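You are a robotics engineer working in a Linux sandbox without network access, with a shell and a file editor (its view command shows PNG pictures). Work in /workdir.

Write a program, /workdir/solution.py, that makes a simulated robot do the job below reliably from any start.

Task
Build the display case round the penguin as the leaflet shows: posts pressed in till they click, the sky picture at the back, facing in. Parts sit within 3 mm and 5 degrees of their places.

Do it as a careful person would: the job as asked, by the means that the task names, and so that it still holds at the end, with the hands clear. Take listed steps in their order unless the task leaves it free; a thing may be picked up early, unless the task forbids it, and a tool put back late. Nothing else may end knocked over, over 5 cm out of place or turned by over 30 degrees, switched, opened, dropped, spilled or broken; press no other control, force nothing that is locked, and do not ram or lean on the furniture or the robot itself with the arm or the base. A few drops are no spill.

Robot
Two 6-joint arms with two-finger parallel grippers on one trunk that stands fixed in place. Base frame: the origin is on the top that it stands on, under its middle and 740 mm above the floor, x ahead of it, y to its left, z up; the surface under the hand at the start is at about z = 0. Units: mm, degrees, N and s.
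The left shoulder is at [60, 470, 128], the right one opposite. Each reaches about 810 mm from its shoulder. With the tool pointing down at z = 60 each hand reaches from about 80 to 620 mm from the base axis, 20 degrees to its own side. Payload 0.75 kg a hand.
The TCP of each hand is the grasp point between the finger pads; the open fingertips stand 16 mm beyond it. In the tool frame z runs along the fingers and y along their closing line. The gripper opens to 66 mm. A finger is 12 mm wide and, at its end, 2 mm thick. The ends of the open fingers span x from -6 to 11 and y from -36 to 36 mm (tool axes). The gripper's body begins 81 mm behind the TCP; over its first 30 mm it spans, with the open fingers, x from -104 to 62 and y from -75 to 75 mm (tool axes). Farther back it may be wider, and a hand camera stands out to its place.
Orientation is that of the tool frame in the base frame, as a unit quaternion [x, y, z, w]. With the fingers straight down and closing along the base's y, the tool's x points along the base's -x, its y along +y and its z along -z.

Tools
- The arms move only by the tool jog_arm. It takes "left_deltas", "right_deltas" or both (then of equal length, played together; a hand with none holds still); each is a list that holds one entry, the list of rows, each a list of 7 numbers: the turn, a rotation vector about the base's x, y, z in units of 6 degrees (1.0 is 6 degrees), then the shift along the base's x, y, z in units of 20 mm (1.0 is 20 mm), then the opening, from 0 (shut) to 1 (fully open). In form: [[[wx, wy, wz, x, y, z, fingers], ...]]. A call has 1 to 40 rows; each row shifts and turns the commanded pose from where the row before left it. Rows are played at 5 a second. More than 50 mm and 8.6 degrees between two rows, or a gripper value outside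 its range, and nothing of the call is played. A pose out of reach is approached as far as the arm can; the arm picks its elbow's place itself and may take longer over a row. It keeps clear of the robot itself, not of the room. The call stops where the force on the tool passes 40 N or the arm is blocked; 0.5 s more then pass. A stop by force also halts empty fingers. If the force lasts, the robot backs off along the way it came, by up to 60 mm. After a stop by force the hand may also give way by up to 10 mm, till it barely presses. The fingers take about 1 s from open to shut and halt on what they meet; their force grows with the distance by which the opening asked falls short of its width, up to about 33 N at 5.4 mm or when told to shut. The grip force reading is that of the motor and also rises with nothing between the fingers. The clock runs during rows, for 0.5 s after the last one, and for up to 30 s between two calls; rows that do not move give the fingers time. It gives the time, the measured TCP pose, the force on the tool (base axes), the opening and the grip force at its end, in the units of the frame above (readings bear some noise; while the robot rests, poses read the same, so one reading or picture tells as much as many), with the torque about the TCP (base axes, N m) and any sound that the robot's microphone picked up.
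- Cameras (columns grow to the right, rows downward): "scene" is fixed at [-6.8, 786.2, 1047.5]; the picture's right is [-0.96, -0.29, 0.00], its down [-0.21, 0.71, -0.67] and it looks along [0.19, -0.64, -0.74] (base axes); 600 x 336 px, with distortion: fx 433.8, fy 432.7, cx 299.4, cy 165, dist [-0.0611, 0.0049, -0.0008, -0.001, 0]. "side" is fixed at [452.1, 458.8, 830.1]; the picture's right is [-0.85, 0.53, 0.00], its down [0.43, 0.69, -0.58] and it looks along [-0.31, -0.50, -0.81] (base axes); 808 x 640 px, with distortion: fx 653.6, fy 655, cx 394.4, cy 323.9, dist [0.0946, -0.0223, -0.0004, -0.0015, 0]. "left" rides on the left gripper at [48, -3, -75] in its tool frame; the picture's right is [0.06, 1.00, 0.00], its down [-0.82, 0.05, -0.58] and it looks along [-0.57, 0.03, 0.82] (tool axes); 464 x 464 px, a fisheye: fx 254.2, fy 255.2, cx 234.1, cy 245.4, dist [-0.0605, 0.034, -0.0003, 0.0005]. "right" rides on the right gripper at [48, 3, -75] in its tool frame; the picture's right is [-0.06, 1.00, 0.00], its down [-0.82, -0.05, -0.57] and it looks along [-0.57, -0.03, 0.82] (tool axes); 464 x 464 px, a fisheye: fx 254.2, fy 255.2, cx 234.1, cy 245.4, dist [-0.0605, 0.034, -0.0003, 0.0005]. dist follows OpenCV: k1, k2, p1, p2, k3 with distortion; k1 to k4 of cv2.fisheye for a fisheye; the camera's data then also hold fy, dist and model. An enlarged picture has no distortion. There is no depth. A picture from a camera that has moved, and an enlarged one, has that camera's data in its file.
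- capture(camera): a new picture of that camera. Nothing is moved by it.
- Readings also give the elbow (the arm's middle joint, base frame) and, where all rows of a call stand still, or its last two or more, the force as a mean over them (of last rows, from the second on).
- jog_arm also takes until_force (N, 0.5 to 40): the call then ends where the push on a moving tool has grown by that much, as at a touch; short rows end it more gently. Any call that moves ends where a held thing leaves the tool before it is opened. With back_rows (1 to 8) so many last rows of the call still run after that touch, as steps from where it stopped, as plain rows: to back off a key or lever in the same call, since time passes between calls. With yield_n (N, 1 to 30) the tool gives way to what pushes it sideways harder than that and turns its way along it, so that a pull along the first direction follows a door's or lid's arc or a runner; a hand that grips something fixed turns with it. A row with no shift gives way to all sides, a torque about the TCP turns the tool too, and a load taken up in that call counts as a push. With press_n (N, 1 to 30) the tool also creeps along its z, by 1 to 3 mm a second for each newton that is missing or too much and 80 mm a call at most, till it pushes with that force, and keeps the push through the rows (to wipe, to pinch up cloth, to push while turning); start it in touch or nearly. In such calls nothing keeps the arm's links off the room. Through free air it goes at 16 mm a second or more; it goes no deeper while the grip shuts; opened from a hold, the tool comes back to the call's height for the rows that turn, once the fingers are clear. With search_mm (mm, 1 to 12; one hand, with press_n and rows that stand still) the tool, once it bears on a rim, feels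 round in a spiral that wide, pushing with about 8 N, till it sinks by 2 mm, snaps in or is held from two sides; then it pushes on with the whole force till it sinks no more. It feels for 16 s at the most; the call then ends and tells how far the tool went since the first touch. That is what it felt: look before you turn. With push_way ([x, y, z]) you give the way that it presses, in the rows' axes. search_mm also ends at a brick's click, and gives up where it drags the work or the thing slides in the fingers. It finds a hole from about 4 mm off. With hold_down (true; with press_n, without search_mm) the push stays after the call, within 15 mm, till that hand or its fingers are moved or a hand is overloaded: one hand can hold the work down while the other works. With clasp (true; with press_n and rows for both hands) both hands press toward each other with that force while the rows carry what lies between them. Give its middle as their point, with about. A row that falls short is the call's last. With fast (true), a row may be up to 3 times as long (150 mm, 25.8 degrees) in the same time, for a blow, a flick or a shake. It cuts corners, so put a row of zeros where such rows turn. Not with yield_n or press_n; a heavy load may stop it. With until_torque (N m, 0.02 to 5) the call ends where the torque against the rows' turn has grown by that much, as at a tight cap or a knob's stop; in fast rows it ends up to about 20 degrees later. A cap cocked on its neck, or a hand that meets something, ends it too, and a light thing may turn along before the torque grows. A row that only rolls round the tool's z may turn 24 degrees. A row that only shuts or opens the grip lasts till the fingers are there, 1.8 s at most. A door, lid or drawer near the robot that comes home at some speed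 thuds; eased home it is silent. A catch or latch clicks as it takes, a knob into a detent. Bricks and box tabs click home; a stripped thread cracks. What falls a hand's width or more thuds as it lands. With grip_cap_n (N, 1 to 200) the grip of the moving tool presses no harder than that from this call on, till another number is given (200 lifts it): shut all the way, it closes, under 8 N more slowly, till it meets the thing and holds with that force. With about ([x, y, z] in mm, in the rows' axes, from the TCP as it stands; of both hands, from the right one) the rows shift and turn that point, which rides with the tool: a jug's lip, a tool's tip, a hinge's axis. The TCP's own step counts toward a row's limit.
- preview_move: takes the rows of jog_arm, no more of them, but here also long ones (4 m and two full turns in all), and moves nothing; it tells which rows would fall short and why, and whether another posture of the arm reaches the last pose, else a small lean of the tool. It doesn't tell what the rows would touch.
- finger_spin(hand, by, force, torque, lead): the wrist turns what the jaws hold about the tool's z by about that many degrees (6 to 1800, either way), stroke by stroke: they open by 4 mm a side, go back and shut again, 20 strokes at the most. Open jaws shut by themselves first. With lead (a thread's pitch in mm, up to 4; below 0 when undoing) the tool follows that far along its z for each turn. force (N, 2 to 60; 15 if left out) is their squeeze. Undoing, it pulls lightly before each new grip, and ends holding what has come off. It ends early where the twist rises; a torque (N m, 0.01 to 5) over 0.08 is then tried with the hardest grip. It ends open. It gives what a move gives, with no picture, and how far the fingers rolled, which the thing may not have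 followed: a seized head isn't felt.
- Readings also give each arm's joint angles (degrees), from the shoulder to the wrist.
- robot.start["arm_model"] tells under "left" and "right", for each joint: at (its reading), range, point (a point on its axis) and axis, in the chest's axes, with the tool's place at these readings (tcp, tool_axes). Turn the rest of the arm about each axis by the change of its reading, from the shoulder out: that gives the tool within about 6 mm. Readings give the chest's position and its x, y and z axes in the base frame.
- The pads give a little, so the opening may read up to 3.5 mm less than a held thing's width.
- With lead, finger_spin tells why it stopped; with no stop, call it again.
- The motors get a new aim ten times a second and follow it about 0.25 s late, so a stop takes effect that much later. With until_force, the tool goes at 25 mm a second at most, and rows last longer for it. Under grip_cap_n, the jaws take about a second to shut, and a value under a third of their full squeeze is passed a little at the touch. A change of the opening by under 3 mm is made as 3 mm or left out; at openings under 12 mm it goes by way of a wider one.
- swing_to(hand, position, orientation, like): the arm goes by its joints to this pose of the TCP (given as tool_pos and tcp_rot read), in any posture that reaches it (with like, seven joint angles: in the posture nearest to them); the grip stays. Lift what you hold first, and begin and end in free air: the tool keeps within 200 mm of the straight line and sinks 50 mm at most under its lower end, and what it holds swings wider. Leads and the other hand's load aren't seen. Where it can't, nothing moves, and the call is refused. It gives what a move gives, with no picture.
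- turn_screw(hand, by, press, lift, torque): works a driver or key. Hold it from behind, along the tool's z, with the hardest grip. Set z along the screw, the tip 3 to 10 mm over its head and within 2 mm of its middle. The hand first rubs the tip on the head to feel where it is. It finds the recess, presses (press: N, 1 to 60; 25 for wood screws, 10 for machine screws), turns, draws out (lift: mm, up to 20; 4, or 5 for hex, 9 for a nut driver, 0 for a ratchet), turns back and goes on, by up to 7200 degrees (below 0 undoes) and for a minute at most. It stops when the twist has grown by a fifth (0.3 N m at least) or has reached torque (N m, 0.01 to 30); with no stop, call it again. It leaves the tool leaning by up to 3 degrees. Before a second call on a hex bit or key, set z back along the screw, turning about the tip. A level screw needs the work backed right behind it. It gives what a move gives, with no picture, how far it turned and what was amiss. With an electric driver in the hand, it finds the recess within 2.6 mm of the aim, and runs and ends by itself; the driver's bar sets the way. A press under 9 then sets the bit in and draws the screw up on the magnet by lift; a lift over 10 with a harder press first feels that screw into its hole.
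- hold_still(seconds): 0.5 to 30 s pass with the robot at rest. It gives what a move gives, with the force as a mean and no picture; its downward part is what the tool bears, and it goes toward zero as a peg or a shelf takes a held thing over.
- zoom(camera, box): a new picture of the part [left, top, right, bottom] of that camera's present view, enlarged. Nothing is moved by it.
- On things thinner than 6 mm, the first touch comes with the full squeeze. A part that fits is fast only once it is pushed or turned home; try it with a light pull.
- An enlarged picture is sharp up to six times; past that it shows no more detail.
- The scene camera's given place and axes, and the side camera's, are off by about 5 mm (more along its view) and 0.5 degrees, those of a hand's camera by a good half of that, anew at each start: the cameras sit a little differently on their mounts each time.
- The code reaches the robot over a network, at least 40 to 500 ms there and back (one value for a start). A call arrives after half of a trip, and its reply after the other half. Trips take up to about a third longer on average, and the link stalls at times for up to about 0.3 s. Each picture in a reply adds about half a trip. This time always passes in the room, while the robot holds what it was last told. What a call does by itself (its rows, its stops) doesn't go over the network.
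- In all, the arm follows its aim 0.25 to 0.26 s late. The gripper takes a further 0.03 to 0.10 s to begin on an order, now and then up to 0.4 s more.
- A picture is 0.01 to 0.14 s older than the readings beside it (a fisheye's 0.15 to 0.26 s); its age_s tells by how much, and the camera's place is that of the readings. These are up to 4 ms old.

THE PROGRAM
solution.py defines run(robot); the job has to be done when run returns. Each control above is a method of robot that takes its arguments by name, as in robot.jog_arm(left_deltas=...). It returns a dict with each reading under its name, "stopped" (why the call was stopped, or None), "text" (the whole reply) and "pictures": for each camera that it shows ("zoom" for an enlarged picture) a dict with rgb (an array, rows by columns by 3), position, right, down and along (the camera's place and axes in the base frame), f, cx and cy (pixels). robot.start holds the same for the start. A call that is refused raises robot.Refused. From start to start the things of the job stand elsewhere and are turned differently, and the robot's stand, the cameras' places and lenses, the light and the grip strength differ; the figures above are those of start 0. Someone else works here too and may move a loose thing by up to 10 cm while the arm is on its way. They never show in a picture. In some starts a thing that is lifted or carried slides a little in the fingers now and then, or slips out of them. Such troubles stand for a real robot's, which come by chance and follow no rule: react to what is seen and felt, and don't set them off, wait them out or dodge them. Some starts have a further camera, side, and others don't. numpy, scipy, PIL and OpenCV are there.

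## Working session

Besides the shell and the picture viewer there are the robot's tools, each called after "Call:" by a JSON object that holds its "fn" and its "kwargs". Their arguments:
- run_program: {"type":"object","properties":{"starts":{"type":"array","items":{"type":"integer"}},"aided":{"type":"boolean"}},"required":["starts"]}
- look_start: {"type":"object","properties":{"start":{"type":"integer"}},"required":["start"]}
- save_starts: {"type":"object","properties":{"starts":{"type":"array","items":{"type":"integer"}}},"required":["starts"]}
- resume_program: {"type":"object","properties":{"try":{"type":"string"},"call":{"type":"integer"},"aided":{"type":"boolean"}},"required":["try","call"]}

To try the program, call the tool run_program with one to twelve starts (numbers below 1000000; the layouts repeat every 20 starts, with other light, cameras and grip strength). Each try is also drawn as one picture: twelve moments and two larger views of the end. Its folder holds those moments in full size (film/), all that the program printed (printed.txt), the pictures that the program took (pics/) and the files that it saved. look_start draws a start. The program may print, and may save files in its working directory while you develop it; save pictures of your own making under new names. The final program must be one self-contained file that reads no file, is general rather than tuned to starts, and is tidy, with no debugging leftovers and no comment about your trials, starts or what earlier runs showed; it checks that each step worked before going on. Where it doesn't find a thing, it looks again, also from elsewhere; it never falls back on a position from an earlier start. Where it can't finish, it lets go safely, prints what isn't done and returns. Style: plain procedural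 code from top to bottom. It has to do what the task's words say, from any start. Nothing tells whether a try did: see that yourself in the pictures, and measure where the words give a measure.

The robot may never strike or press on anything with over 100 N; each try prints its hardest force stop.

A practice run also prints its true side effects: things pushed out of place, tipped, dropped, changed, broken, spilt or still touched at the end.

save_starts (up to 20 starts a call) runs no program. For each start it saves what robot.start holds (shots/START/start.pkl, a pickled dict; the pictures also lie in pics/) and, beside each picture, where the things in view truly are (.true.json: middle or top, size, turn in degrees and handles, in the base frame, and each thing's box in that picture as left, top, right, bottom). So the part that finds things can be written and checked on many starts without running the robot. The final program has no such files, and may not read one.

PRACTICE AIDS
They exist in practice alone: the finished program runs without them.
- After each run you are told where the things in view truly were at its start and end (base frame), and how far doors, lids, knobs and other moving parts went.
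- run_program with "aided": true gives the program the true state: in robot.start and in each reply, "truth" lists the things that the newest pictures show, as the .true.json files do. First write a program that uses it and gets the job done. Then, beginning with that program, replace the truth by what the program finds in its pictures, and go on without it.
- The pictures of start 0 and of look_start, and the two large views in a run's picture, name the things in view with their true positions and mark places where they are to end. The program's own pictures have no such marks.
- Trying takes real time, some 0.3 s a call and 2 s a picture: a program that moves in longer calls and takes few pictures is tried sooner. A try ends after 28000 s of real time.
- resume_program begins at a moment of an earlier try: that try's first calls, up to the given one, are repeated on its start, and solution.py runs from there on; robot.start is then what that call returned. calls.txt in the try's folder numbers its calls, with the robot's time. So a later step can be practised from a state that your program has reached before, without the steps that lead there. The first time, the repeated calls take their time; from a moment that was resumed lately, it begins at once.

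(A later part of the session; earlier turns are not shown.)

```bash
cd /workdir/src; cat d_panes.py e_lid.py
```

```text
# ---------------------------------------------------------------- the panes
# A pane's frame has its origin in the middle of its lower edge, x along that edge and z up.
# A slot is the pose of a pane that is just entering its grooves.

SLOTS = {"back": shift(52, 0, 141) @ spin(z=90), "right": shift(0, -52, 141),
         "left": shift(0, 52, 141), "front": shift(-52, 0, 141) @ spin(z=90)}
WATCHED_FROM = {"back": 42, "right": 65, "left": 65, "front": 128}
PANE = (-48, -1.5, 0, 48, 1.5, 109)
FAR, NEAR = (48, 0, 0), (-48, 0, 0)
PANE_LEAN = spin(y=4)
AROUND_SLOT = [(x, 0, z) for x in (-64, 64) for z in (-25, 50)]


def find_sky(hand):
    """The place in the rack of the pane that shows a yellow sun in a blue sky toward the front."""
    ring = np.array([(0, np.cos(angle), np.sin(angle)) for angle in np.arange(12) * np.pi / 6])
    for spot in ((-110, -240, 240), (-140, -230, 215), (-70, -260, 235)):
        move(hand, aim(spot, 5, 20))
        view = look(hand)[0]
        scores = []
        for x, y in RACKED_PANES:
            sun, sky = (np.median(blueness(sample(view.image, pixels_of(view, ring * radius + (x, y - 25, 101)))))
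                        for radius in (4, 16))
            scores.append(sky - sun if sky > 0.1 else 0)
        say("sky", np.round(scores, 2))
        if max(scores) > 0.25:
            return RACKED_PANES[int(np.argmax(scores))]
    raise Trouble("the sky picture is not to be seen")


def racked_pane(hand, place):
    return shift(*place, 13) @ spin(z=90 if hand.name == "right" else -90)


def pane_hold(tilt):
    """The deepest hold at this tilt that keeps the fingers off the post under them."""
    return aim((0, 0, 55 + 0.9 * tilt), 0, tilt)


def plan_pane(hands, place, slot):
    """The hand and the hold that take a pane to its slot without stretching an arm too far."""
    plans = []
    for hand in hands:
        poses = shift(z=35) @ racked_pane(hand, place), hand.kit.case @ slot @ shift(z=12) @ PANE_LEAN
        for tilt in range(39, 55, 3):
            farthest = max(stretch(hand, pose @ pane_hold(tilt)) for pose in poses)
            plans.append((max(farthest, 550) + 0.5 * tilt, hand, pane_hold(tilt)))
    return min(plans, key=lambda plan: plan[0])[1:]


def take_pane(hand, place, hold):
    pane = racked_pane(hand, place)
    move(hand, pane @ shift(-70 if hand.name == "left" else -30, 0, 130) @ hold)
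    for _ in range(3):
        move(hand, pane @ shift(-35, 0, 85) @ hold)
        look(hand)
        grip(hand, 30, 1)
        move(hand, pane @ shift(-15, 0, 40) @ hold, 80)
        look(hand)
        glide(hand, pane @ hold, pane[:3, :3] @ (15, 0, -40), 6)
        grip(hand, 8, 3)
        if clasp(hand, pane, hold, 3):
            return
    raise Trouble("a pane is not in its rack")


def lift_pane(hand):
    move(hand, shift(z=35) @ hand.origin, 40)
    move(hand, shift(0, 75 if hand.name == "left" else 0, 165) @ hand.origin)


def follow_posts(kit, views, near, count, screens=()):
    """Finds where the case stands from the plinth and the posts nearest to a place on top of it;
    tells whether it could."""
    posts = sorted(SET_POSTS, key=lambda box: np.linalg.norm(np.add(box[:2], 8) - near[:2]))[:count]

    def model(eye, reach):
        edges = np.concatenate([outline(box, eye, 4, 0.5) for box in posts])
        parts = [("any", edges[(edges[:, 0, 2] > 80) & (edges[:, 0, 2] < 139)]), ("walnut", plinth_edges(eye))]
        return [(kind, edges[~hidden(edges[:, 0] + edges[:, 2], eye, [*SET_POSTS, *screens])]) for kind, edges in parts]

    result = fit(kit.case, views, model, apply(kit.case, near), (0.01, 0.01, 1, 2, 2, 0.01), (5, 3, 2, 1.5, 1))
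    tell("posts", result, kit.case)
    if result.edge_share > 0.5:
        kit.case = result.pose
    return result.edge_share > 0.5


def pane_model(placing, kind):
    """The outline of a pane that has this pose in the case's frame, but for what the fingers hide."""
    def model(eye, reach):
        edges = outline(PANE, eye, 4, 0.3)
        x, _, z = edges[:, 0].T
        edges = edges[z < np.where((abs(eye[1]) < 15) & (x < 0), 100, 70)]
        return [(kind, edges[~hidden(apply(placing, edges[:, 0]), apply(placing, eye), SET_POSTS, 1)])]

    return model


def see_held_pane(hand, other, slot, kind, before):
    """Finds, from both hands' cameras, where the posts stand and how the pane sits in the fingers;
    tells whether it could. before holds the other hand's views from before the pane came."""
    kit = hand.kit
    own = look(hand, apply(kit.case @ slot, [(52, -14, -25), (52, 14, -25), (48, 0, 50)]))
    wide, close = look(other, apply(kit.case @ slot, AROUND_SLOT))
    if not follow_posts(kit, [*own, wide, close], slot[:3, 3], 2):
        see_case(other)
        return False
    tool, pane = tool_of(hand), pose_of(hand)
    model = pane_model(inverse(kit.case) @ pane, kind)
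    change = np.min([change_of(wide, view) for view in before], axis=0)
    results = [fit(guess, [*own, close], model, tool[:3, 3], (0.7, 1.5, 0.7, 1.5, 0.4, 1.5), (2, 1.5, 1, 0.8))
               for guess in (pane, find_slid(pane, tool, model, [(wide, change)]))]
    result = max(results, key=lambda each: each.edges)
    say("pane", gap(inverse(pane) @ result.pose, np.eye(4)) * DEG, [each.edges for each in results], round(result.edge_share, 2))
    note("pane", hand, None, result)
    if result.edge_share < 0.7:
        return False
    hand.held = inverse(tool) @ result.pose
    return True


def leaning(slot, corner, along, height):
    """The pose of a leaning pane that has one corner at this place in the slot."""
    return slot @ shift(along, 0, height) @ PANE_LEAN @ shift(*-np.array(corner))


def enter_slot(hand, slot):
    """Leads a leaning pane in by its far corner, then by its near one, and sets it upright;
    tells whether nothing stopped it."""
    tries = [(0, 0), (0, 0.7), (0, -0.7)]
    return (np.linalg.norm(miss_of(hand, leaning(slot, FAR, 47.4, 10), FAR)[1][:2]) < 3
            and peck(hand, leaning(slot, FAR, 47.4, -4), FAR, tries)
            and peck(hand, leaning(slot, NEAR, -47.6, -5), NEAR, tries)
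            and glide(hand, slot @ shift(z=-12) @ spin(y=1), DOWN, 2, limit=8))


def in_grooves(hand, slot):
    """Whether both lower corners of the held pane lie in the grooves."""
    corners = apply(inverse(slot) @ pose_of(hand), [FAR, NEAR])
    say("corners", corners.ravel())
    return (corners[:, 2] < -3).all() and (np.abs(corners - [FAR, NEAR])[:, :2] < 2.5).all()


def lower_pane(hand, slot):
    """Lowers an entered pane onto the plinth; tells whether it got there."""
    for _ in range(4):
        glide(hand, slot @ shift(z=-25), DOWN, 4)
        glide(hand, slot @ shift(z=-112), DOWN, 10)
        bear_down(hand, hand.angles, 0)
        trace("seated", hand, slot @ shift(z=-110))
        if miss_of(hand, slot @ shift(z=-110))[1][2] > -6:
            return True
    return False


def pane_home(hand, slot, kind):
    """Whether a pane's upper edge is seen level with the tops of the posts."""
    view = look(hand, apply(hand.kit.case @ slot, AROUND_SLOT))[1]
    home = hand.kit.case @ slot @ shift(z=-110)

    def model(eye, reach):
        edges = outline(PANE, eye, 4, 0.3)
        return [(kind, edges[(edges[:, 0, 2] > 108) & (np.abs(edges[:, 0, 0]) < 38)])]

    result = fit(home, [view], model, apply(home, (0, 0, 109)), (0.01, 0.3, 0.01, 0.01, 0.01, 1.5), (3, 2, 1.5))
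    tell("home", result, home)
    note("home", hand, None, result)
    return result.edge_share > 0.4


def set_pane(hand, other, slot, kind, before):
    """Slides the held pane down the grooves of a slot."""
    kit = hand.kit
    move(hand, kit.case @ slot @ shift(z=36) @ PANE_LEAN)
    look(hand)
    for attempt in range(6):
        move(hand, leaning(kit.case @ slot, FAR, 47.4, 28), 60)
        if not see_held_pane(hand, other, slot, kind, before):
            continue
        glide(hand, leaning(kit.case @ slot, FAR, 47.4, 10), DOWN, 3, FAR)
        if (see_held_pane(hand, other, slot, kind, before) and enter_slot(hand, kit.case @ slot)
                and see_held_pane(hand, other, slot, kind, before) and in_grooves(hand, kit.case @ slot)):
            break
        say("NOT IN")
        bear_down(hand, hand.angles, 0)
        move(hand, shift(z=25) @ pose_of(hand), 40)
    else:
        raise Trouble("a pane does not go into its grooves")
    lower_pane(hand, kit.case @ slot)
    release(hand, 20)
    away = shift(*(kit.case @ slot)[:3, :3] @ (-15, 0, 60))
    move(hand, away @ pose_of(hand), 80)
    grip(hand, 66, 1)
    move(hand, away @ pose_of(hand))
    pane_home(other, slot, kind)


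def fit_pane(left, right, place, side, kind):
    slot, kit = SLOTS[side], left.kit
    hand, hold = plan_pane([left, right] if side == "left" else [right], place, slot)
    other = left if hand is right else right
    say("PANE", side, hand.name, hold[:3, 3])
    if hand is left:
        move(right, aim((60, -380, 260), 45, 10))
        take_pane(hand, place, hold)
        lift_pane(hand)
        move(hand, kit.case @ shift(-100, 120, 180) @ spin(z=-45))
        watch(other, (kit.case @ slot)[:3, 3], WATCHED_FROM[side])
        before = [snapshot(other)]
    else:
        if side == "right":
            move(hand, aim((0, -260, 260), 70, 30))
        watch(other, (kit.case @ slot)[:3, 3], WATCHED_FROM[side])
        before = [snapshot(other)]
        take_pane(hand, place, hold)
        before.append(snapshot(other))
        lift_pane(hand)
    set_pane(hand, other, slot, kind, before)


# ---------------------------------------------------------------- the lid
# The lid's frame has its origin in the middle of its underside.

LID = (-65.8, -65.8, 0.2, 65.8, 65.8, 7.8)
LID_HOLD = aim((0, 0, 21.5), -55, 30) @ shift(-1, 0, -8)
LID_SEAT = shift(z=140.5)


def lid_model(eye, reach):
    return [("walnut", outline(LID, eye, 6, 0.3))]


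def fit_lid(guess, view):
    """The lid's pose if it lies at about guess, with its brass knob; else None."""
    result = fit(guess, [view], lid_model, guess[:3, 3], (3, 3, 4, 8, 8, 2), (12, 8, 5, 3, 2, 1.5))
    knob = sample(view.image, pixels_of(view, apply(result.pose, [(x, y, 25) for x in (-4, 0, 4) for y in (-4, 0, 4)])))
    tell("lid", result, guess)
    say("knob", np.median(blueness(knob)), result.pose[:3, 3], yaw_of(result.pose))
    if result.edges < 40 or np.median(blueness(knob)) > -0.35:
        return None
    return result.pose @ spin(z=-90 * round((yaw_of(result.pose) - 5) / 90))


def find_lid(hand):
    for x, y in ((-50, 255), (-50, 170), (-50, 340), (-130, 270), (30, 270)):
        move(hand, aim((x, y, 250), -90, 0))
        view = look(hand)[0]
        for guess in square_guesses(view, 17, 4):
            lid = fit_lid(guess @ shift(z=-8), view)
            if lid is not None:
                return lid
    raise Trouble("the lid is not to be seen")


def reach_lid(hand, lid):
    """Closes in on the knob, looking on the way; tells whether the fingers hold it."""
    move(hand, lid @ shift(-12, 16, 100) @ LID_HOLD)
    grip(hand, 48, 1)
    lid = fit_lid(lid, look(hand)[0])
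    if lid is None:
        return False
    move(hand, lid @ shift(-9, 12, 36) @ LID_HOLD, 80)
    lid = fit_lid(lid, snapshot(hand))
    if lid is None or not glide(hand, lid @ LID_HOLD, lid[:3, :3] @ (9, -12, -36), 6):
        return False
    grip(hand, 20, 4)
    return clasp(hand, lid, LID_HOLD, 21)


def take_lid(hand):
    for _ in range(4):
        if reach_lid(hand, find_lid(hand)):
            move(hand, shift(z=30) @ hand.origin, 40)
            move(hand, shift(*hand.origin[:2, 3], 185) @ spin(z=yaw_of(hand.origin)))
            return
        move(hand, shift(z=60) @ pose_of(hand), 80)
    raise Trouble("the lid's knob cannot be gripped")


def see_top(hand, lid):
    """Looks at the top of the case from two sides. Follows the posts, and gives the lid's pose
    if it is near the one given; else None."""
    kit = hand.kit
    top = [(x, y, z) for x in (-68, 68) for y in (-68, 68) for z in (80, 175)]
    views = []
    for heading in sorted((48, 115), key=lambda each: -apply(spin(z=-each), tool_of(hand)[:3, 2])[0]):
        watch(hand, apply(kit.case, (0, 0, 185)), heading)
        views += look(hand, apply(kit.case, top))
    height = (inverse(kit.case) @ lid)[2, 3]
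    screens = [(-69, -69, height - 3, 69, 69, height + 11), (50, -48, 31, 54, 48, 141)]
    if not follow_posts(kit, views, LID_SEAT[:3, 3], 4, screens):
        see_case(hand)
        return None
    result = fit(lid, views[1::2], lid_model, lid[:3, 3], (4, 4, 4, 6, 6, 6), (14, 10, 6, 3, 2, 1.2, 0.8))
    tell("lid", result, lid)
    note("lid", hand, None, result)
    return result.pose if result.edge_share > 0.55 else None


def see_held_lid(hand, other):
    lid = see_top(other, pose_of(hand))
    if lid is not None:
        hand.held = inverse(tool_of(hand)) @ lid
    return lid is not None


def set_lid(hand, other):
    """Lowers the held lid onto the pegs and lets go."""
    kit = hand.kit
    move(hand, kit.case @ LID_SEAT @ shift(z=45))
    tries = [(0, 0), (0, 0), (0.7, 0.7), (-0.7, 0.7), (-0.7, -0.7), (0.7, -0.7)]
    for attempt in range(5):
        move(hand, kit.case @ LID_SEAT @ shift(z=36), 60)
        if not see_held_lid(hand, other):
            continue
        glide(hand, kit.case @ LID_SEAT @ shift(z=17), DOWN, 3)
        if see_held_lid(hand, other) and peck(hand, kit.case @ LID_SEAT @ shift(z=2), (0, 0, 0), tries):
            break
        say("NOT IN")
    else:
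        raise Trouble("the lid does not go onto the pegs")
    glide(hand, kit.case @ LID_SEAT @ shift(z=-3), DOWN, 1.6, limit=5)
    trace("seated", hand, kit.case @ LID_SEAT)
    bear_down(hand, hand.angles, 0)
    release(hand, 40)
    move(hand, shift(-10, 15, 60) @ pose_of(hand), 80)


def fit_the_lid(left, right):
    kit = left.kit
    say("LID")
    move(left, aim((0, 255, 250), -90, 10))
    watch(right, apply(kit.case, (0, 0, 185)), 48)
    take_lid(left)
    set_lid(left, right)
    lid = see_top(right, kit.case @ LID_SEAT)
    say("FINAL", None if lid is None else gap(lid, kit.case @ LID_SEAT) * DEG)
```

```bash
cd /workdir/src; cat z_debug.py x9.py; cat ../dev/t57.py; cat ../dev/entry.py; cat ../dev/nm.py; cat ../dev/sv; nproc
```

```text
import pickle
np.set_printoptions(precision=2, suppress=True, linewidth=200)
NOTES = []
DEG = np.array([57.296] * 3 + [1] * 3)
DEBUG = SimpleNamespace(calls=0, clock=0.0, hands={})


class Counted:
    def __init__(self, robot):
        self.inner = robot

    def __getattr__(self, name):
        thing = getattr(self.inner, name)
        if name in ("start", "Refused"):
            return thing

        def call(**arguments):
            DEBUG.calls += 1
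            return thing(**arguments)
        return call


def record(hand, reply):
    DEBUG.clock = reply["clock"]
    DEBUG.hands[hand.name] = hand
    hand.reply = {k: v for k, v in reply.items() if k not in ("pictures", "truth")}
    if reply.get("heard") or reply.get("stopped"):
        say("   !!", hand.name, reply.get("heard"), reply.get("stopped"))


def note(tag, hand, view=None, result=None, **more):
    entry = dict(tag=tag, hand=hand.name, clock=DEBUG.clock, call=DEBUG.calls, pose=tool_of(hand), mount=hand.mount,
                 width=hand.width, held=hand.held, case=hand.kit.case, **more)
    if view is not None:
        entry["view"] = {**vars(view), "image": view.image.astype(np.uint8)}
    if result is not None:
        entry["result"] = {k: v for k, v in vars(result).items() if k != "found"}
    NOTES.append(entry)


def say(*words):
    with open("say.txt", "a") as f:
        print(f"{DEBUG.calls:4d} {DEBUG.clock:5.0f} n{len(NOTES) - 1:<3d}", *words, file=f)


def trace(tag, hand, goal, point=(0, 0, 0), *more):
    e = -gap(goal @ shift(*point), pose_of(hand) @ shift(*point)) * DEG
    say(f"  {tag:6}", hand.name[0], " ".join(f"{x:.1f}" for x in e[:3]), "|", " ".join(f"{x:.1f}" for x in e[3:]), "F", *hand.force,
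        *(["w", hand.width] if tag != "glide" else []), *[np.round(m, 1) for m in more])


def tell(tag, result, reference):
    say(tag, gap(result.pose, reference) * DEG, "doubt", result.doubt, f"e {result.edges} {result.edge_share:.2f}")


def checkpoint(tag):
    hands = {name: {k: v for k, v in vars(hand).items() if k != "robot"} for name, hand in DEBUG.hands.items()}
    pickle.dump((DEBUG.calls, hands), open(f"state_{tag}.pkl", "wb"))
    say("CHECKPOINT", tag)


def restore(robot, path):
    DEBUG.calls, hands = pickle.load(open(path, "rb"))
    DEBUG.hands = {name: SimpleNamespace(robot=robot, **state) for name, state in hands.items()}
    return DEBUG.hands["left"], DEBUG.hands["right"]


def run(robot):
    try:
        job(Counted(robot))
    except Trouble as trouble:
        say("TROUBLE", trouble)
        print("TROUBLE", trouble)
    finally:
        pickle.dump(dict(notes=NOTES), open("notes.pkl", "wb"))


def job(robot):
    kit = SimpleNamespace(case=np.eye(4), heard="")
    left, right = make_hand(robot, "left", kit), make_hand(robot, "right", kit)
    say(calibrate(left), calibrate(right), left.board[:3, 3], right.board[:3, 3])
    sky = find_sky(right)
    clear = [place for place in RACKED_PANES if place != sky]
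    move(left, aim((40, 250, 250), -45, 20))
    for place, socket in zip(RACKED_POSTS, SOCKETS):
        fit_post(left, right, place, socket)
    checkpoint("posts")
    grip(left, 66, 1)
    move(right, aim((0, -260, 240), 90, 40))
    move(left, aim((20, 200, 240), -90, 34))
    see_case(left)
    fit_pane(left, right, sky, "back", "any")
    fit_pane(left, right, clear[2], "left", "tinted")
    fit_pane(left, right, clear[0], "right", "tinted")
    fit_pane(left, right, clear[1], "front", "tinted")
    checkpoint("panes")
    fit_the_lid(left, right)
    say("DONE")
from t50 import *
def pe(eye):
    edges = outline(PLINTH, eye, 8, 0.6)
    beyond = (eye - edges[:, 0]) * np.sign(edges[:, 0]) * (np.abs(edges[:, 1]) < 0.1)
    grazing = (edges[:, 0, 2] < 11) & (beyond[:, :2].sum(1) < 0.35 * eye[2]) & (np.abs(edges[:,1,2])<0.1)
    edges=edges[~grazing]
    return edges[~hidden(edges[:, 0] + 1.5 * edges[:, 2], eye, [PLINTH, PENGUIN])]
for run in sys.argv[1:]:
    N=load(run)['notes']; print(run)
    say=[l for l in open(f'/workdir/runs/{run}/say.txt') if 'NOT' in l]; bad={int(l.split()[2][1:]) for l in say}
    for i,n in enumerate(N):
        if n['tag']!='post': continue
        w,c,ow,oc=[N[k]['v'] for k in range(i-4,i)]
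        case=n['case']; post=inverse(case)@n['result']['pose']
        if post[2,3]>60: continue
        s=np.r_[np.sign(post[:2,3])*52,31]; out=[]
        for views in ([c],[oc],[c,oc]):
            r=fit(case,views,lambda e,_:[('walnut',pe(e))],case[:3,3],(.01,.01,5,5,5,.01),(6,4,2.5,1.5))
            out.append(f"{(apply(r.pose,s)-apply(case,s))[:2].round(1)} {yaw_of(inverse(case)@r.pose):.1f} {r.edges} {r.edge_share:.2f}")
        print(i,s[:2],'BAD' if i in bad else '',' | '.join(out))
import sys,re
for run in sys.argv[1:]:
    L=open(f'/workdir/runs/{run}/say.txt').read().split('\n'); print(run); k=0; seq=[]; sock=''
    for l in L:
        w=l.split()
        if len(w)<4: continue
        if w[3]=='POST': sock=w[4]+','+w[5]
        if w[3]=='PANE': break
        if w[3]=='post': seq=[]
        if w[3]=='glide': seq.append((float(w[9]),float(w[10]),float(w[11]),float(w[15])))
        if w[3] in('NOT','clicked') and sock!='52,52x':
            j=[i for i in range(1,len(seq)) if seq[i][2]>seq[i-1][2]+2.5]
            j=j[0] if j else len(seq)
            a=[(x+.9,y-.9,z+.5,f) for x,y,z,f in seq[max(0,j-1):j]]+[(x-.2,y+.2,z-7,f) for x,y,z,f in seq[j:j+5]]
            if sock!='52,52' or len(sys.argv)<3: print(sock,w[3][:3],' '.join(f"({x:.1f} {y:.1f} {z:.1f} F{f:.0f})" for x,y,z,f in a))
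"""montage of notes: run [filter] [first] [last]"""
from u import *
def load(run):
    D=pickle.load(open(f'/workdir/runs/{run}/notes.pkl','rb'))
    for n in D['notes']:
        if 'view' in n: n['v']=SimpleNamespace(**{**n['view'],'image':n['view']['image'].astype(np.float32)})
    return D
if __name__=='__main__':
    N=load(sys.argv[1])['notes']; I=eval(sys.argv[2]) if len(sys.argv)>2 else range(len(N)); ims=[]
    for i in I:
        n=N[i]
        if 'v' not in n: continue
        im=paint(n['v'],scale=1); cv2.putText(im,f"{i%len(N)} {n['tag']} {n['hand'][0]} {n['clock']:.0f}",(5,20),0,.6,(0,0,255),2); ims.append(im)
    sheet(ims)
#!/bin/bash
# sv RUN [first last] : compact say.txt; with g as 4th argument also the glide lines
awk -v a=${2:-0} -v b=${3:-99999} -v g=${4:-n} '$1>=a && $1<=b && (g=="g" || $4!="glide")' /workdir/runs/$1/say.txt | sed 's/  */ /g; s/glide //' | cut -c1-170
2
```

```bash
cd /workdir/dev; cat u.py t50.py t56.py; python3 entry.py 026_start100 026_start101 026_start107 026_start108 026_start109 026_start112; grep -n "post" ../runs/026_start100/say.txt | head -20
```

```text
import sys,pickle,time,os
sys.path[:0]=['/workdir/src','/workdir/dev']
import a_base
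from a_base import *
from common import *
np.set_printoptions(precision=2,suppress=True,linewidth=170)
DEG=np.array([57.296]*3+[1]*3)
def toolT(r,h):
    T=shift(*r[h+'_tool_pos']); T[:3,:3]=Rotation.from_quat(r[h+'_tcp_rot']).as_matrix(); return T
def paint(v,found=(),scale=2,gain=1):
    im=cv2.resize(np.clip(v.image[:,:,::-1]*gain,0,255).astype(np.uint8),None,fx=scale,fy=scale,interpolation=cv2.INTER_CUBIC).copy()
    for kind,o,w in found:
        if w is not v: continue
        for q,off in zip(o[5],o[2]):
            a=(q[:2]+.5)*scale-.5
            if np.isnan(off): cv2.circle(im,tuple(int(x) for x in a*8),8,(0,0,255),-1,cv2.LINE_AA,3)
            else:
                cv2.line(im,tuple(int(x) for x in a*8),tuple(int(x) for x in (a+q[2:]*off*scale)*8),(0,255,255),1,cv2.LINE_AA,3); cv2.circle(im,tuple(int(x) for x in a*8),8,(0,255,0),-1,cv2.LINE_AA,3)
    return im
def sheet(ims,n=4,name='/workdir/dev/t.png'):
    ims=list(ims)
    while len(ims)%n: ims.append(ims[0]*0)
    cv2.imwrite(name,np.vstack([np.hstack(ims[i:i+n]) for i in range(0,len(ims),n)]))
def brief(r): return 'none' if r is None else f"e {r.edges} {r.edge_share:.2f} l {r.lines} {r.line_share:.2f}"
from nm import *
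exec(open('/workdir/src/d_panes.py').read().split('def racked_pane')[0])
exec(open('/workdir/src/e_lid.py').read().split('def fit_lid')[0])
N=load('023_start15')['notes']
def draw(im,v,pose,box,col,s):
    c=np.array(box,float).reshape(2,3)
    for a in range(3):
        i,j=(a+1)%3,(a+2)%3
        for p in (0,1):
            for q in (0,1):
                A=c[0].copy();A[i]=c[p,i];A[j]=c[q,j];B=A.copy();B[a]=c[1,a]
                px=(pixels_of(v,apply(pose,np.linspace(A,B,12)))+.5)*s-.5
                cv2.polylines(im,[(px*8).astype(np.int32)],False,col,1,cv2.LINE_AA,3)
def circ(im,v,pose,c,r,col,s):
    t=np.linspace(0,6.29,30); P=np.c_[c[0]+r*np.cos(t),c[1]+r*np.sin(t),0*t+c[2]]
    px=(pixels_of(v,apply(pose,P))+.5)*s-.5
    cv2.polylines(im,[(px*8).astype(np.int32)],False,col,1,cv2.LINE_AA,3)
if __name__=='__main__':
    v=N[56]['v']; lid=N[57]['result']['pose']; case=N[57]['case']
    r=fit(lid,[v],lid_model,lid[:3,3],(2,2,2,3,3,3),(1.2,.8))
    s=3
    im=paint(v,r.found,scale=s,gain=1.5)
    for x,y in SOCKETS:
        circ(im,v,lid,(x,y,8),3.2,(255,255,0),s); circ(im,v,case,(x,y,148),2.5,(255,0,255),s)
    for b in SET_POSTS: draw(im,v,case,b,(255,0,255),s)
    draw(im,v,case,PLINTH,(255,0,255),s)
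    cv2.imwrite('t.png',im)
from t50 import *
ims=[]
N=load('026_start107')['notes']
I=[i for i,n in enumerate(N) if n['tag']=='post']
print(I)
for i in (I[5],I[7]):
    n=N[i]; w,c,ow,oc=[N[k]['v'] for k in range(i-4,i)]
    for v in (c,oc):
        s=2
        im=paint(v,scale=s,gain=1.2); draw(im,v,n['result']['pose'],(-8,-8,0,8,8,124),(255,0,255),s); draw(im,v,n['case'],PLINTH,(0,255,255),s)
        for x,y in SOCKETS: draw(im,v,n['case'],(x-8.3,y-8.3,31,x+8.3,y+8.3,31),(0,255,255),s)
        ims.append(im)
sheet(ims,2)
026_start100
52,-52 cli (2.1 -0.9 1.1 F1) (0.7 0.1 -0.6 F-1) (0.4 0.2 -1.7 F-0) (0.4 0.4 -3.1 F2) (0.5 0.8 -4.9 F2) (0.6 0.7 -5.4 F2)
-52,-52 NOT (0.2 -0.5 0.5 F3) (0.4 -0.8 -0.9 F4) (0.6 -1.3 -0.8 F5) (1.7 -1.9 -1.1 F8) (1.9 -2.0 -1.5 F9)
-52,-52 NOT 
-52,-52 NOT (0.5 -0.3 0.6 F2) (0.6 -0.9 -0.3 F1) (0.9 -0.7 -1.4 F3) (1.1 -0.8 -1.5 F7) (1.4 -1.6 -2.0 F10)
-52,-52 cli (0.6 -0.2 -1.2 F2) (0.8 -0.3 -1.7 F5) (1.6 -1.2 -1.8 F6) (2.3 -2.8 -2.1 F8) (2.2 -2.7 -2.3 F8) (0.8 -0.5 -4.5 F2)
-52,52 NOT (0.2 -1.6 0.1 F1) (0.2 -1.6 -0.1 F7) (0.6 -1.9 -0.1 F6) (0.7 -2.2 -0.2 F8) (0.8 -2.2 -0.2 F8) (0.8 -2.4 0.1 F10)
-52,52 NOT (1.5 -0.7 0.0 F2) (1.3 -0.4 -1.3 F2) (1.3 -0.8 -1.7 F8) (2.0 -1.1 -1.5 F9) (1.7 -0.8 -1.8 F11)
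-52,52 NOT (0.3 -0.1 0.0 F2) (1.3 0.8 -1.2 F3) (1.7 -1.1 -1.0 F8) (1.9 -1.9 -1.0 F10)
-52,52 cli (0.9 -0.9 -0.2 F7) (1.4 -1.7 -0.2 F8) (1.1 -0.1 -2.4 F1) (1.0 0.2 -4.1 F3) (1.2 0.4 -5.9 F3) (1.3 0.2 -6.8 F4)
026_start101
52,-52 NOT (1.2 -0.9 0.5 F1) (0.9 -1.0 -0.8 F5) (1.4 -1.2 -0.9 F7) (1.7 -1.6 -0.9 F9) (1.6 -1.6 -1.0 F8)
52,-52 cli (0.9 -0.8 0.6 F2) (-0.1 0.0 -1.4 F1) (0.1 0.0 -2.5 F2) (0.2 0.2 -3.8 F1) (0.4 0.1 -5.2 F2) (0.6 -0.1 -6.3 F3)
-52,-52 cli (0.7 -0.9 0.7 F2) (0.2 -0.2 -0.9 F1) (0.4 0.0 -1.4 F2) (0.3 -0.5 -2.6 F2) (0.3 0.1 -4.2 F2) (0.3 0.1 -5.4 F1)
-52,52 NOT (0.5 -1.1 1.0 F1) (0.5 -1.5 -0.1 F6) (1.3 -2.0 -0.2 F8) (1.4 -1.2 -1.0 F9)
-52,52 NOT (-0.2 -1.1 0.1 F1) (0.5 -1.2 -0.8 F4) (0.6 -1.2 -1.0 F6) (1.6 -1.7 -1.3 F10)
-52,52 cli (0.3 -1.7 -0.1 F3) (0.2 -1.8 -0.2 F6) (0.0 0.1 -2.8 F1) (0.0 0.2 -4.4 F4) (0.3 0.0 -6.1 F3) (0.3 0.1 -7.4 F3)
026_start107
52,-52 cli (0.7 -0.1 0.8 F1) (-0.4 -1.9 1.1 F1) (-1.2 -2.0 0.7 F1) (-0.8 -1.9 -0.4 F8) (-0.5 -1.5 -0.6 F7) (0.7 0.1 -2.7 F0)
-52,-52 cli (2.0 -0.6 0.3 F1) (1.0 0.0 -1.7 F1) (0.7 0.1 -2.9 F2) (0.8 0.3 -4.0 F1) (0.4 0.4 -5.5 F2) (0.5 0.2 -6.5 F2)
-52,52 cli (0.8 -0.1 0.0 F2) (0.8 -0.6 -1.0 F4) (1.1 -1.3 -1.1 F7) (0.8 -1.0 -1.4 F4) (0.9 -1.2 -2.0 F7) (0.4 0.4 -4.5 F3)
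026_start108
52,-52 cli (0.8 -1.1 0.3 F1) (0.7 -0.8 -0.9 F2) (0.2 -0.3 -2.4 F3) (0.1 -0.7 -3.3 F2) (0.0 -0.8 -4.4 F3) (-0.3 0.3 -5.3 F2)
-52,-52 cli (0.9 -1.2 0.2 F1) (0.4 -1.2 -1.3 F5) (0.6 -0.3 -3.1 F2) (0.0 -0.7 -4.1 F2) (0.0 -0.5 -4.6 F3) (0.5 -0.8 -5.1 F3)
-52,52 cli (1.7 -1.1 1.0 F2) (0.3 0.0 -0.9 F2) (0.2 -0.6 -1.4 F1) (0.2 0.2 -2.5 F3) (-0.3 -0.1 -4.5 F2) (-0.1 0.1 -5.6 F2)
026_start109
52,-52 NOT (1.7 0.4 -0.4 F1) (1.1 -0.7 -1.1 F3) (1.4 -1.0 -1.2 F6) (1.8 -1.7 -1.8 F8) (1.7 -1.4 -1.9 F9)
52,-52 cli (1.4 -0.5 0.9 F2) (1.2 0.2 -1.0 F1) (0.5 -1.2 -0.6 F3) (0.6 -1.5 -0.7 F5) (1.3 -1.8 -0.9 F9) (0.7 -0.3 -3.4 F2)
-52,-52 NOT (-0.1 -1.1 1.0 F2) (0.5 -1.3 0.0 F2) (0.9 -1.0 -1.4 F7) (1.1 -1.3 -1.4 F8) (1.2 -1.5 -1.4 F9)
-52,-52 cli (1.3 -0.8 0.7 F2) (1.1 0.4 -1.4 F2) (0.5 -0.3 -3.9 F3) (0.8 0.1 -4.7 F2) (0.5 -0.3 -4.9 F2) (0.2 -0.3 -6.9 F1)
-52,52 cli (0.5 -0.7 0.4 F2) (0.6 -0.7 -0.9 F2) (0.7 0.6 -2.9 F1) (0.7 0.4 -3.9 F1) (0.5 0.8 -5.2 F2) (0.2 0.2 -6.0 F2)
026_start112
52,-52 cli (1.9 -0.3 0.5 F1) (1.8 -1.4 -1.0 F1) (1.1 -0.1 -3.5 F1) (0.9 -0.1 -4.4 F-1) (0.4 -0.1 -5.1 F0) (0.5 0.0 -6.0 F1)
-52,-52 cli (0.8 -0.2 0.4 F1) (0.7 -0.4 0.1 F1) (0.5 -0.3 -0.9 F2) (-0.4 -0.4 -2.1 F4) (-0.1 -1.6 -2.0 F7) (-0.3 0.3 -5.5 F1)
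-52,52 cli (1.2 -1.2 -0.1 F2) (0.9 -0.3 -1.7 F4) (0.9 -0.7 -1.8 F4) (1.0 -1.7 -1.9 F7) (1.1 -1.0 -2.8 F-0) (0.5 -0.6 -4.8 F3)
15:  32    50 n11  post [ 0.46 -0.84  0.18  1.25  1.55  0.98] doubt [0.22 0.08 0.3  0.1  0.28 0.11] e 91 0.93
24:  43    62 n16  post [ 0.14 -0.71  0.02  1.19  1.34  0.66] doubt [0.22 0.08 0.3  0.08 0.28 0.12] e 90 0.92
57:  91   132 n26  post [-0.15 -0.49  0.06  0.74  0.93  0.94] doubt [0.23 0.08 0.29 0.08 0.3  0.11] e 89 0.91
67: 103   145 n31  post [-0.4  -0.36 -0.02  0.58  0.75  0.8 ] doubt [0.22 0.08 0.29 0.08 0.28 0.12] e 89 0.91
80: 118   163 n36  post [-2.63 -0.05 -0.59  0.17 -1.4   0.95] doubt [0.22 0.08 0.3  0.08 0.28 0.12] e 90 0.92
92: 132   178 n41  post [-1.69 -0.1  -0.12  0.21 -1.13  0.87] doubt [0.21 0.07 0.29 0.07 0.27 0.12] e 90 0.92
95: 137   183 n46  post [-2.47 -0.02 -0.74  0.07 -1.49  0.93] doubt [0.22 0.08 0.31 0.08 0.27 0.12] e 90 0.92
106: 150   198 n51  post [-1.67 -0.08 -0.1   0.14 -1.02  0.78] doubt [0.21 0.07 0.29 0.07 0.26 0.12] e 91 0.93
118: 164   214 n56  post [-3.26  0.09 -0.66  0.01 -2.24  0.98] doubt [0.23 0.08 0.3  0.08 0.28 0.12] e 91 0.93
130: 178   230 n61  post [-1.38 -0.09  0.41  0.05 -1.69  0.63] doubt [0.22 0.07 0.3  0.07 0.28 0.13] e 91 0.93
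166: 229   303 n71  post [-0.87 -0.53  0.1   1.03  0.39  0.57] doubt [0.35 0.08 0.34 0.08 0.45 0.23] e 86 0.88
176: 241   316 n76  post [-0.29 -0.45  0.1   0.88  0.54  0.66] doubt [0.34 0.08 0.34 0.09 0.44 0.22] e 90 0.92
190: 257   334 n81  post [-2.79 -0.31 -0.38  0.72 -2.15  0.84] doubt [0.36 0.09 0.34 0.08 0.46 0.24] e 81 0.83
201: 270   349 n86  post [-1.42 -0.25  0.02  0.39 -1.59  0.96] doubt [0.33 0.08 0.34 0.09 0.41 0.22] e 91 0.93
214: 285   366 n91  post [-3.96 -0.36 -0.29  0.7  -3.95  1.05] doubt [0.38 0.09 0.35 0.08 0.48 0.24] e 78 0.80
224: 297   379 n96  post [-2.57 -0.25 -0.22  0.47 -3.42  1.04] doubt [0.33 0.08 0.34 0.1  0.42 0.21] e 91 0.93
234: 309   393 n101 post [-4.49 -0.28 -0.51  0.59 -4.7   1.11] doubt [0.36 0.09 0.34 0.08 0.46 0.24] e 81 0.83
244: 321   406 n106 post [-2.62 -0.25 -0.1   0.39 -3.98  1.01] doubt [0.34 0.08 0.34 0.1  0.43 0.21] e 90 0.92
275: 367   471 n116 post [ 0.61 -0.25 -0.08  0.41  0.61  1.12] doubt [0.43 0.08 0.35 0.09 0.57 0.22] e 88 0.90
285: 379   484 n121 post [-0.21 -0.17  0.12  0.3   0.39  1.06] doubt [0.36 0.08 0.32 0.08 0.51 0.17] e 77 0.79
```

```bash
cd /workdir/dev; python3 t56.py
```

```text
[12, 17, 27, 32, 42, 47, 57, 62, 67, 72, 77, 82, 87, 92, 97, 102, 107, 112]
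```

View /workdir/dev/t.png

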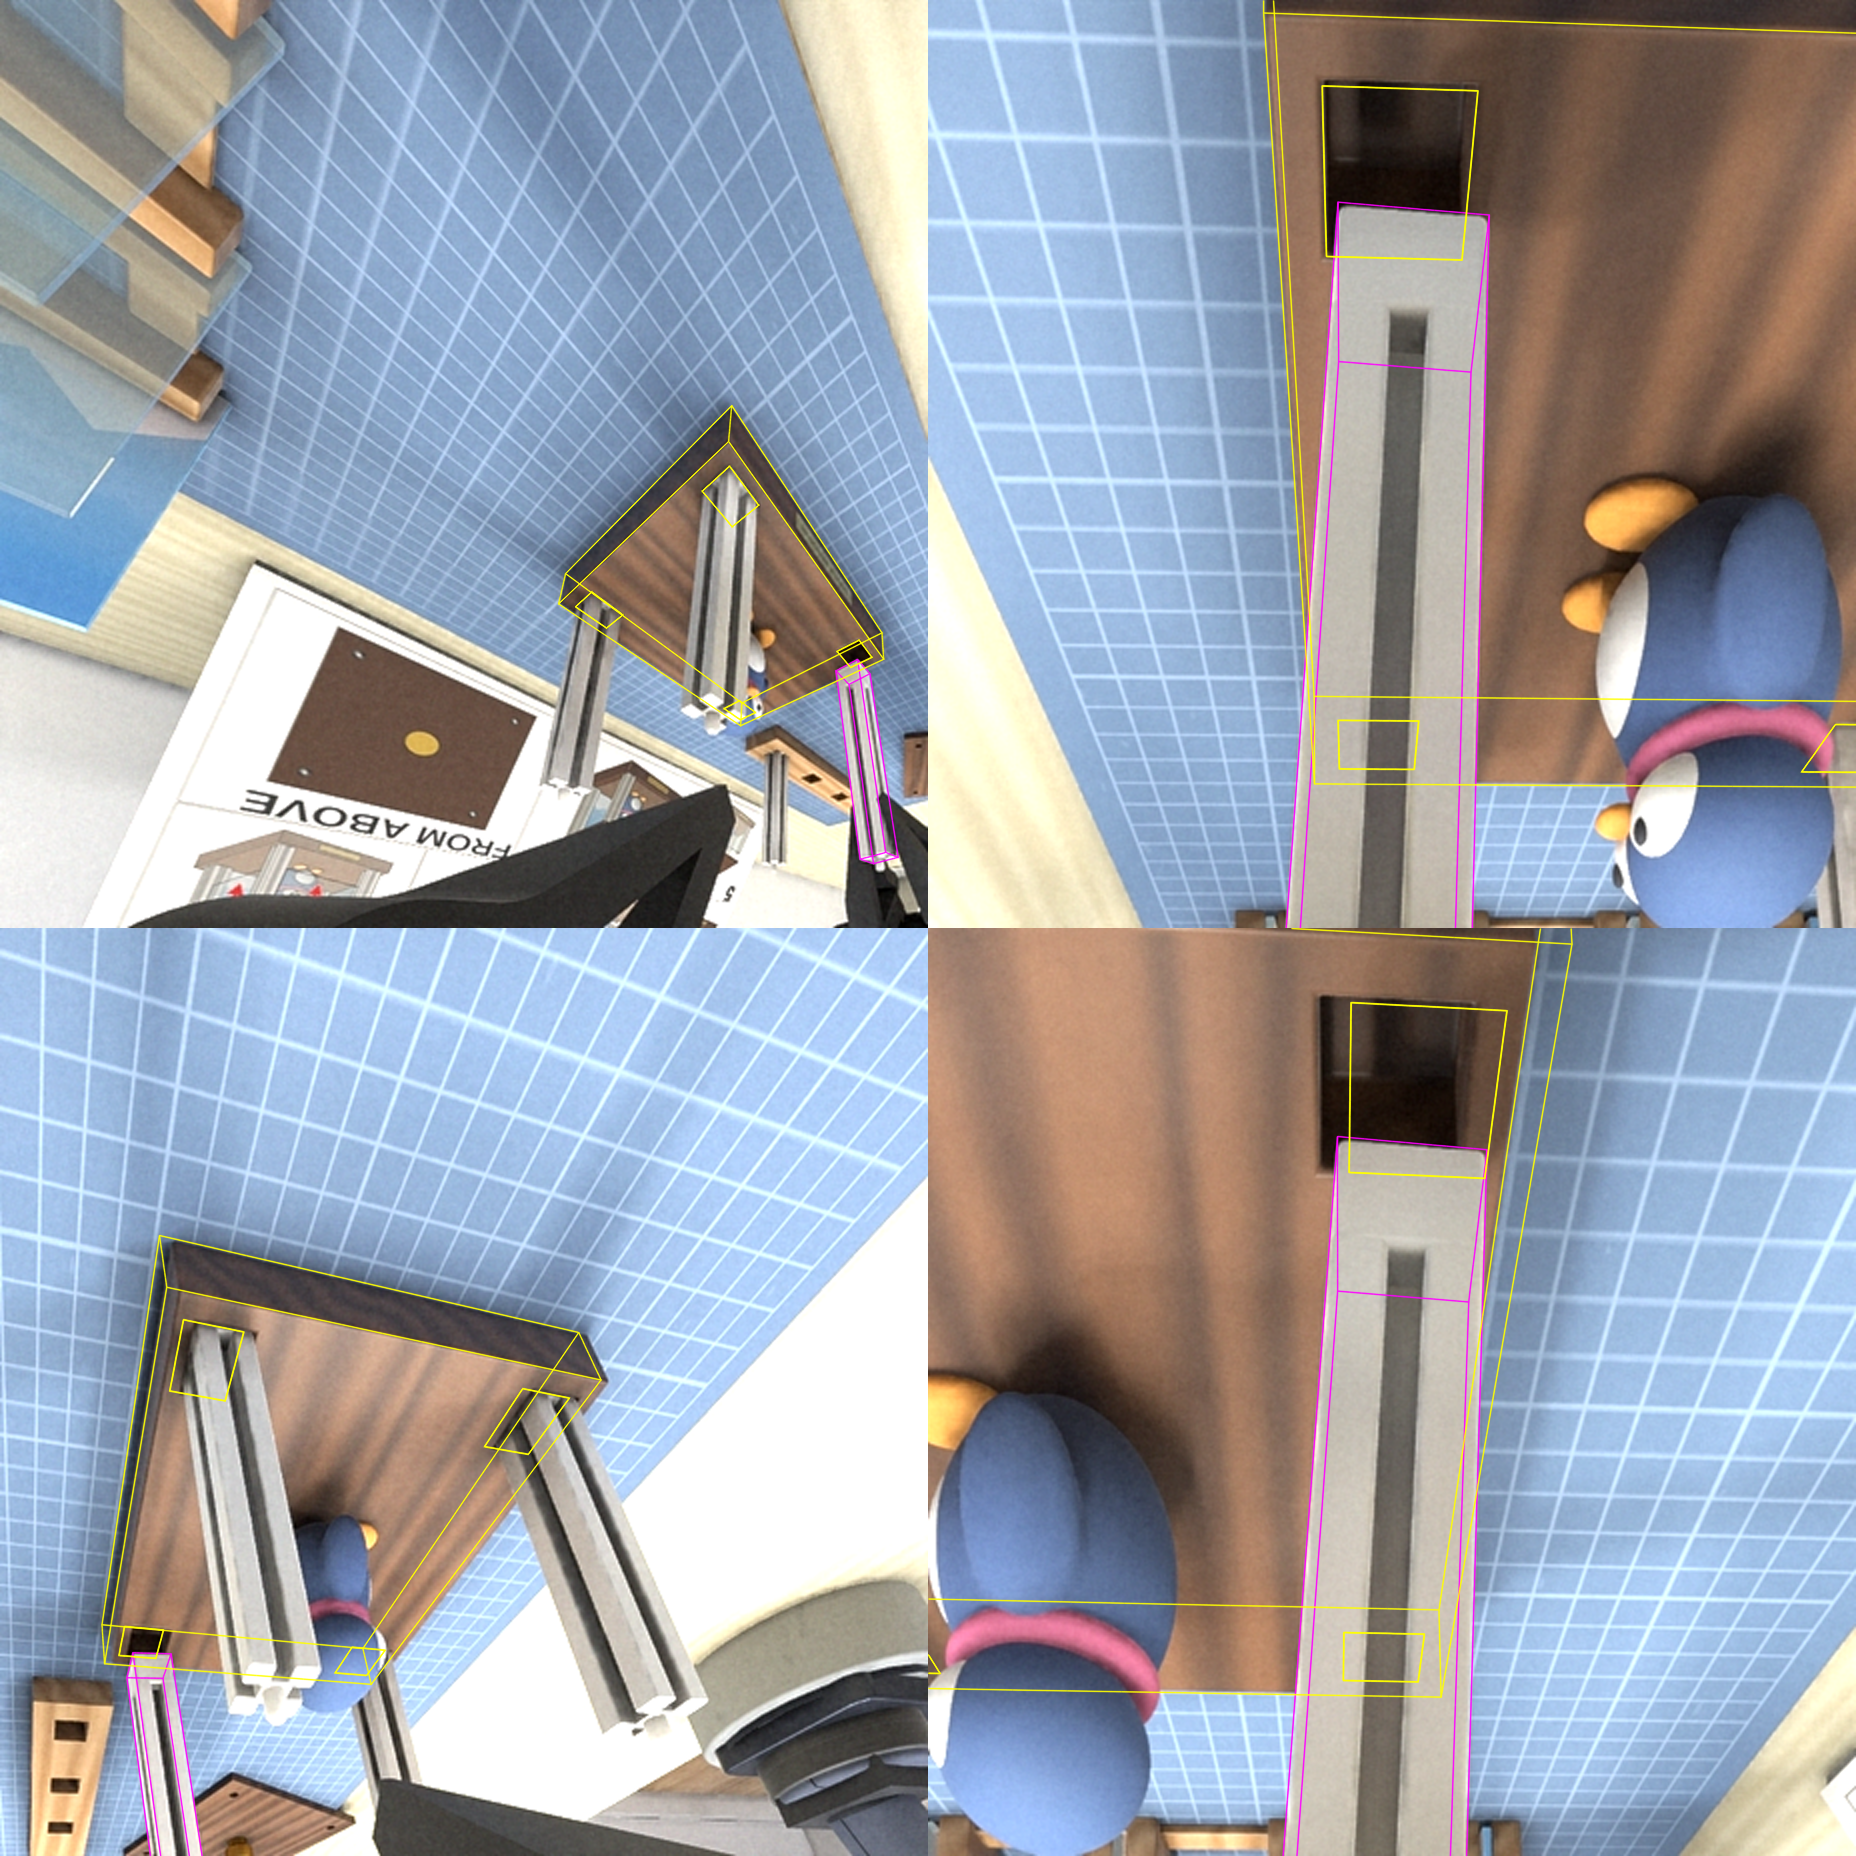

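```bash
cd /workdir; grep -rl "search_mm" --include=*.py --include=calls.txt . | head; ls runs | tr '\n' ' '; ls dev | tr '\n' ' '
```

```text
./src/x1.py
./runs/011_start15/solution.py
./runs/011_start4/solution.py
002_start4 003_start4 004_start4 005_start4 006_start4 007_start15 008_start15 008_start4 008_start7 009_start1 009_start15 009_start4 009_start7 010_start15 010_start4 011_start15 011_start4 012_start15 013_start15 014_start1 014_start15 014_start7 015_start1 015_start15 015_start7 016_start1 016_start7 017_start1 017_start15 017_start7 018_start15 019_start15 020_start15 021_start15 022_start15 023_start15 024_start15 025_start100 025_start101 025_start107 025_start108 025_start109 025_start112 026_start100 026_start101 026_start107 026_start108 026_start109 026_start112 common.py e10.py e9.py entry.py k1.py k2.py kin.py lib0.py lint.py m_left.png m_right.png m_scene.png m_side.png mont.py nm.py poses006.pkl poses007.pkl poses6.pkl r1.py sv t.png t1.py t10.py t11.py t12.py t13.py t14.py t15.py t16.py t17.py t18.py t19.py t2.py t20.py t21.py t22.py t23.py t24.py t25.py t26.py t27.py t28.py t29.py t3.py t30.py t31.py t32.py t4.py t40.py t41.py t42.py t43.py t44.py t45.py t46.py t47.py t48.py t5.py t50.py t51.py t52.py t53.py t54.py t55.py t56.py t57.py t6.py t7.py t9.py u.py v0.py v1.py v2.py 
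```

```bash
cd /workdir; grep -n -B12 -A10 "search_mm" src/x1.py; cut -c1-260 runs/011_start15/printed.txt | tail -25; cut -c1-260 runs/011_start4/printed.txt | tail -25
```

```text
55-        view = look(left)
56-        show(z, left, goal)
57-        settle(left, goal, (0.25, 0.7) if z == 3 else (1, 2), 25, held[:3, 3])
58-        show(z, left, goal)
59-    view = look(left)
60-    show(z, left, goal)
61-    close_up(left, view, [(40, -52, 31), (64, -52, 31)])
62-    close_up(left, view, [(52, -52, 31), (52, -52, 120)])
63-    view = look(right)
64-    close_up(right, view, [(40, -52, 31), (64, -52, 31)])
65-    close_up(right, view, [(52, -52, 100), (52, -52, 170)])
66-    pickle.dump((held, [{k: v for k, v in vars(h).items() if k != 'robot'} for h in (left, right)]), open('state.pkl', 'wb'))
67:    reply = play(left, [np.zeros(6)] * 3, press_n=25, search_mm=3, push_way=[0, 0, -1])
68-    say(reply['text'])
69-    view = look(left)
70-    show('in', left, socket @ inverse(held))
71-    close_up(left, view, [(52, -52, 31), (52, -52, 120)])
72-    view = look(right)
73-    close_up(right, view, [(40, -52, 31), (64, -52, 31)])
74-    close_up(right, view, [(52, -52, 100), (52, -52, 170)])
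Traceback (most recent call last):
  File "solution.py", line 538, in run
    job(robot)
    ~~~^^^^^^^
  File "solution.py", line 564, in job
    close_up(left, view, [(80, 290, 25), (80, 290, 100)])
    ~~~~~~~~^^^^^^^^^^^^^^^^^^^^^^^^^^^^^^^^^^^^^^^^^^^^^
  File "solution.py", line 477, in close_up
    pixels = pixels_of(view, points)
  File "solution.py", line 87, in pixels_of
    return project(view, apply(inverse(view.pose), points))
                                       ^^^^^^^^^
AttributeError: 'NoneType' object has no attribute 'pose'
```

```bash
cd /workdir; ls runs/011_start15 runs/011_start4; tail -12 runs/011_start15/calls.txt | cut -c1-300; tail -12 runs/011_start15/say.txt | cut -c1-900; grep -l "press_n" runs/*/solution.py
```

```text
runs/011_start15:
calls.txt
film
film.png
notes.pkl
pics
printed.txt
say.txt
solution.py
state.pkl

runs/011_start4:
calls.txt
film
film.png
notes.pkl
pics
printed.txt
say.txt
solution.py
67 83.1 s capture
68 83.3 s zoom
69 83.4 s zoom
70 83.5 s capture
71 85.1 s zoom
72 85.2 s zoom
73 103.4 s jog_arm
74 103.5 s capture
75 103.7 s zoom
76 103.8 s capture
77 105.3 s zoom
78 105.4 s zoom
right_wrist_force: [-0.2, 0.8, 0.0]
right_mean force: [0.1, 0.18, -0.01]
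right_moment: [-0.04, 0.02, 0.0]
right_gripper_width: 66.1
right_grasp_force: 0.0
right_joint angles: [63.2, -29.6, 0.0, 128.8, -4.3, 51.2, 17.3]
right_elbow: [17.3, -555.9, 417.9]
left joints allow a turn about the tool's z of: [120.0, -230.0]
the left tool went since the first touch: [-1.5, 5.3, -2.7]
chest position: [-0.1, 0.1, 127.9]
chest axes: [[1.0, 0.0, 0.0001], [0.0, 1.0, 0.0], [-0.0001, 0.0, 1.0]]
in 103.4 [ 2.26  1.16  0.11  0.1  -2.77  3.14] F [-1.9  1.9  7.2] w 15.1
runs/011_start15/solution.py
runs/011_start4/solution.py
runs/012_start15/solution.py
runs/013_start15/solution.py
```

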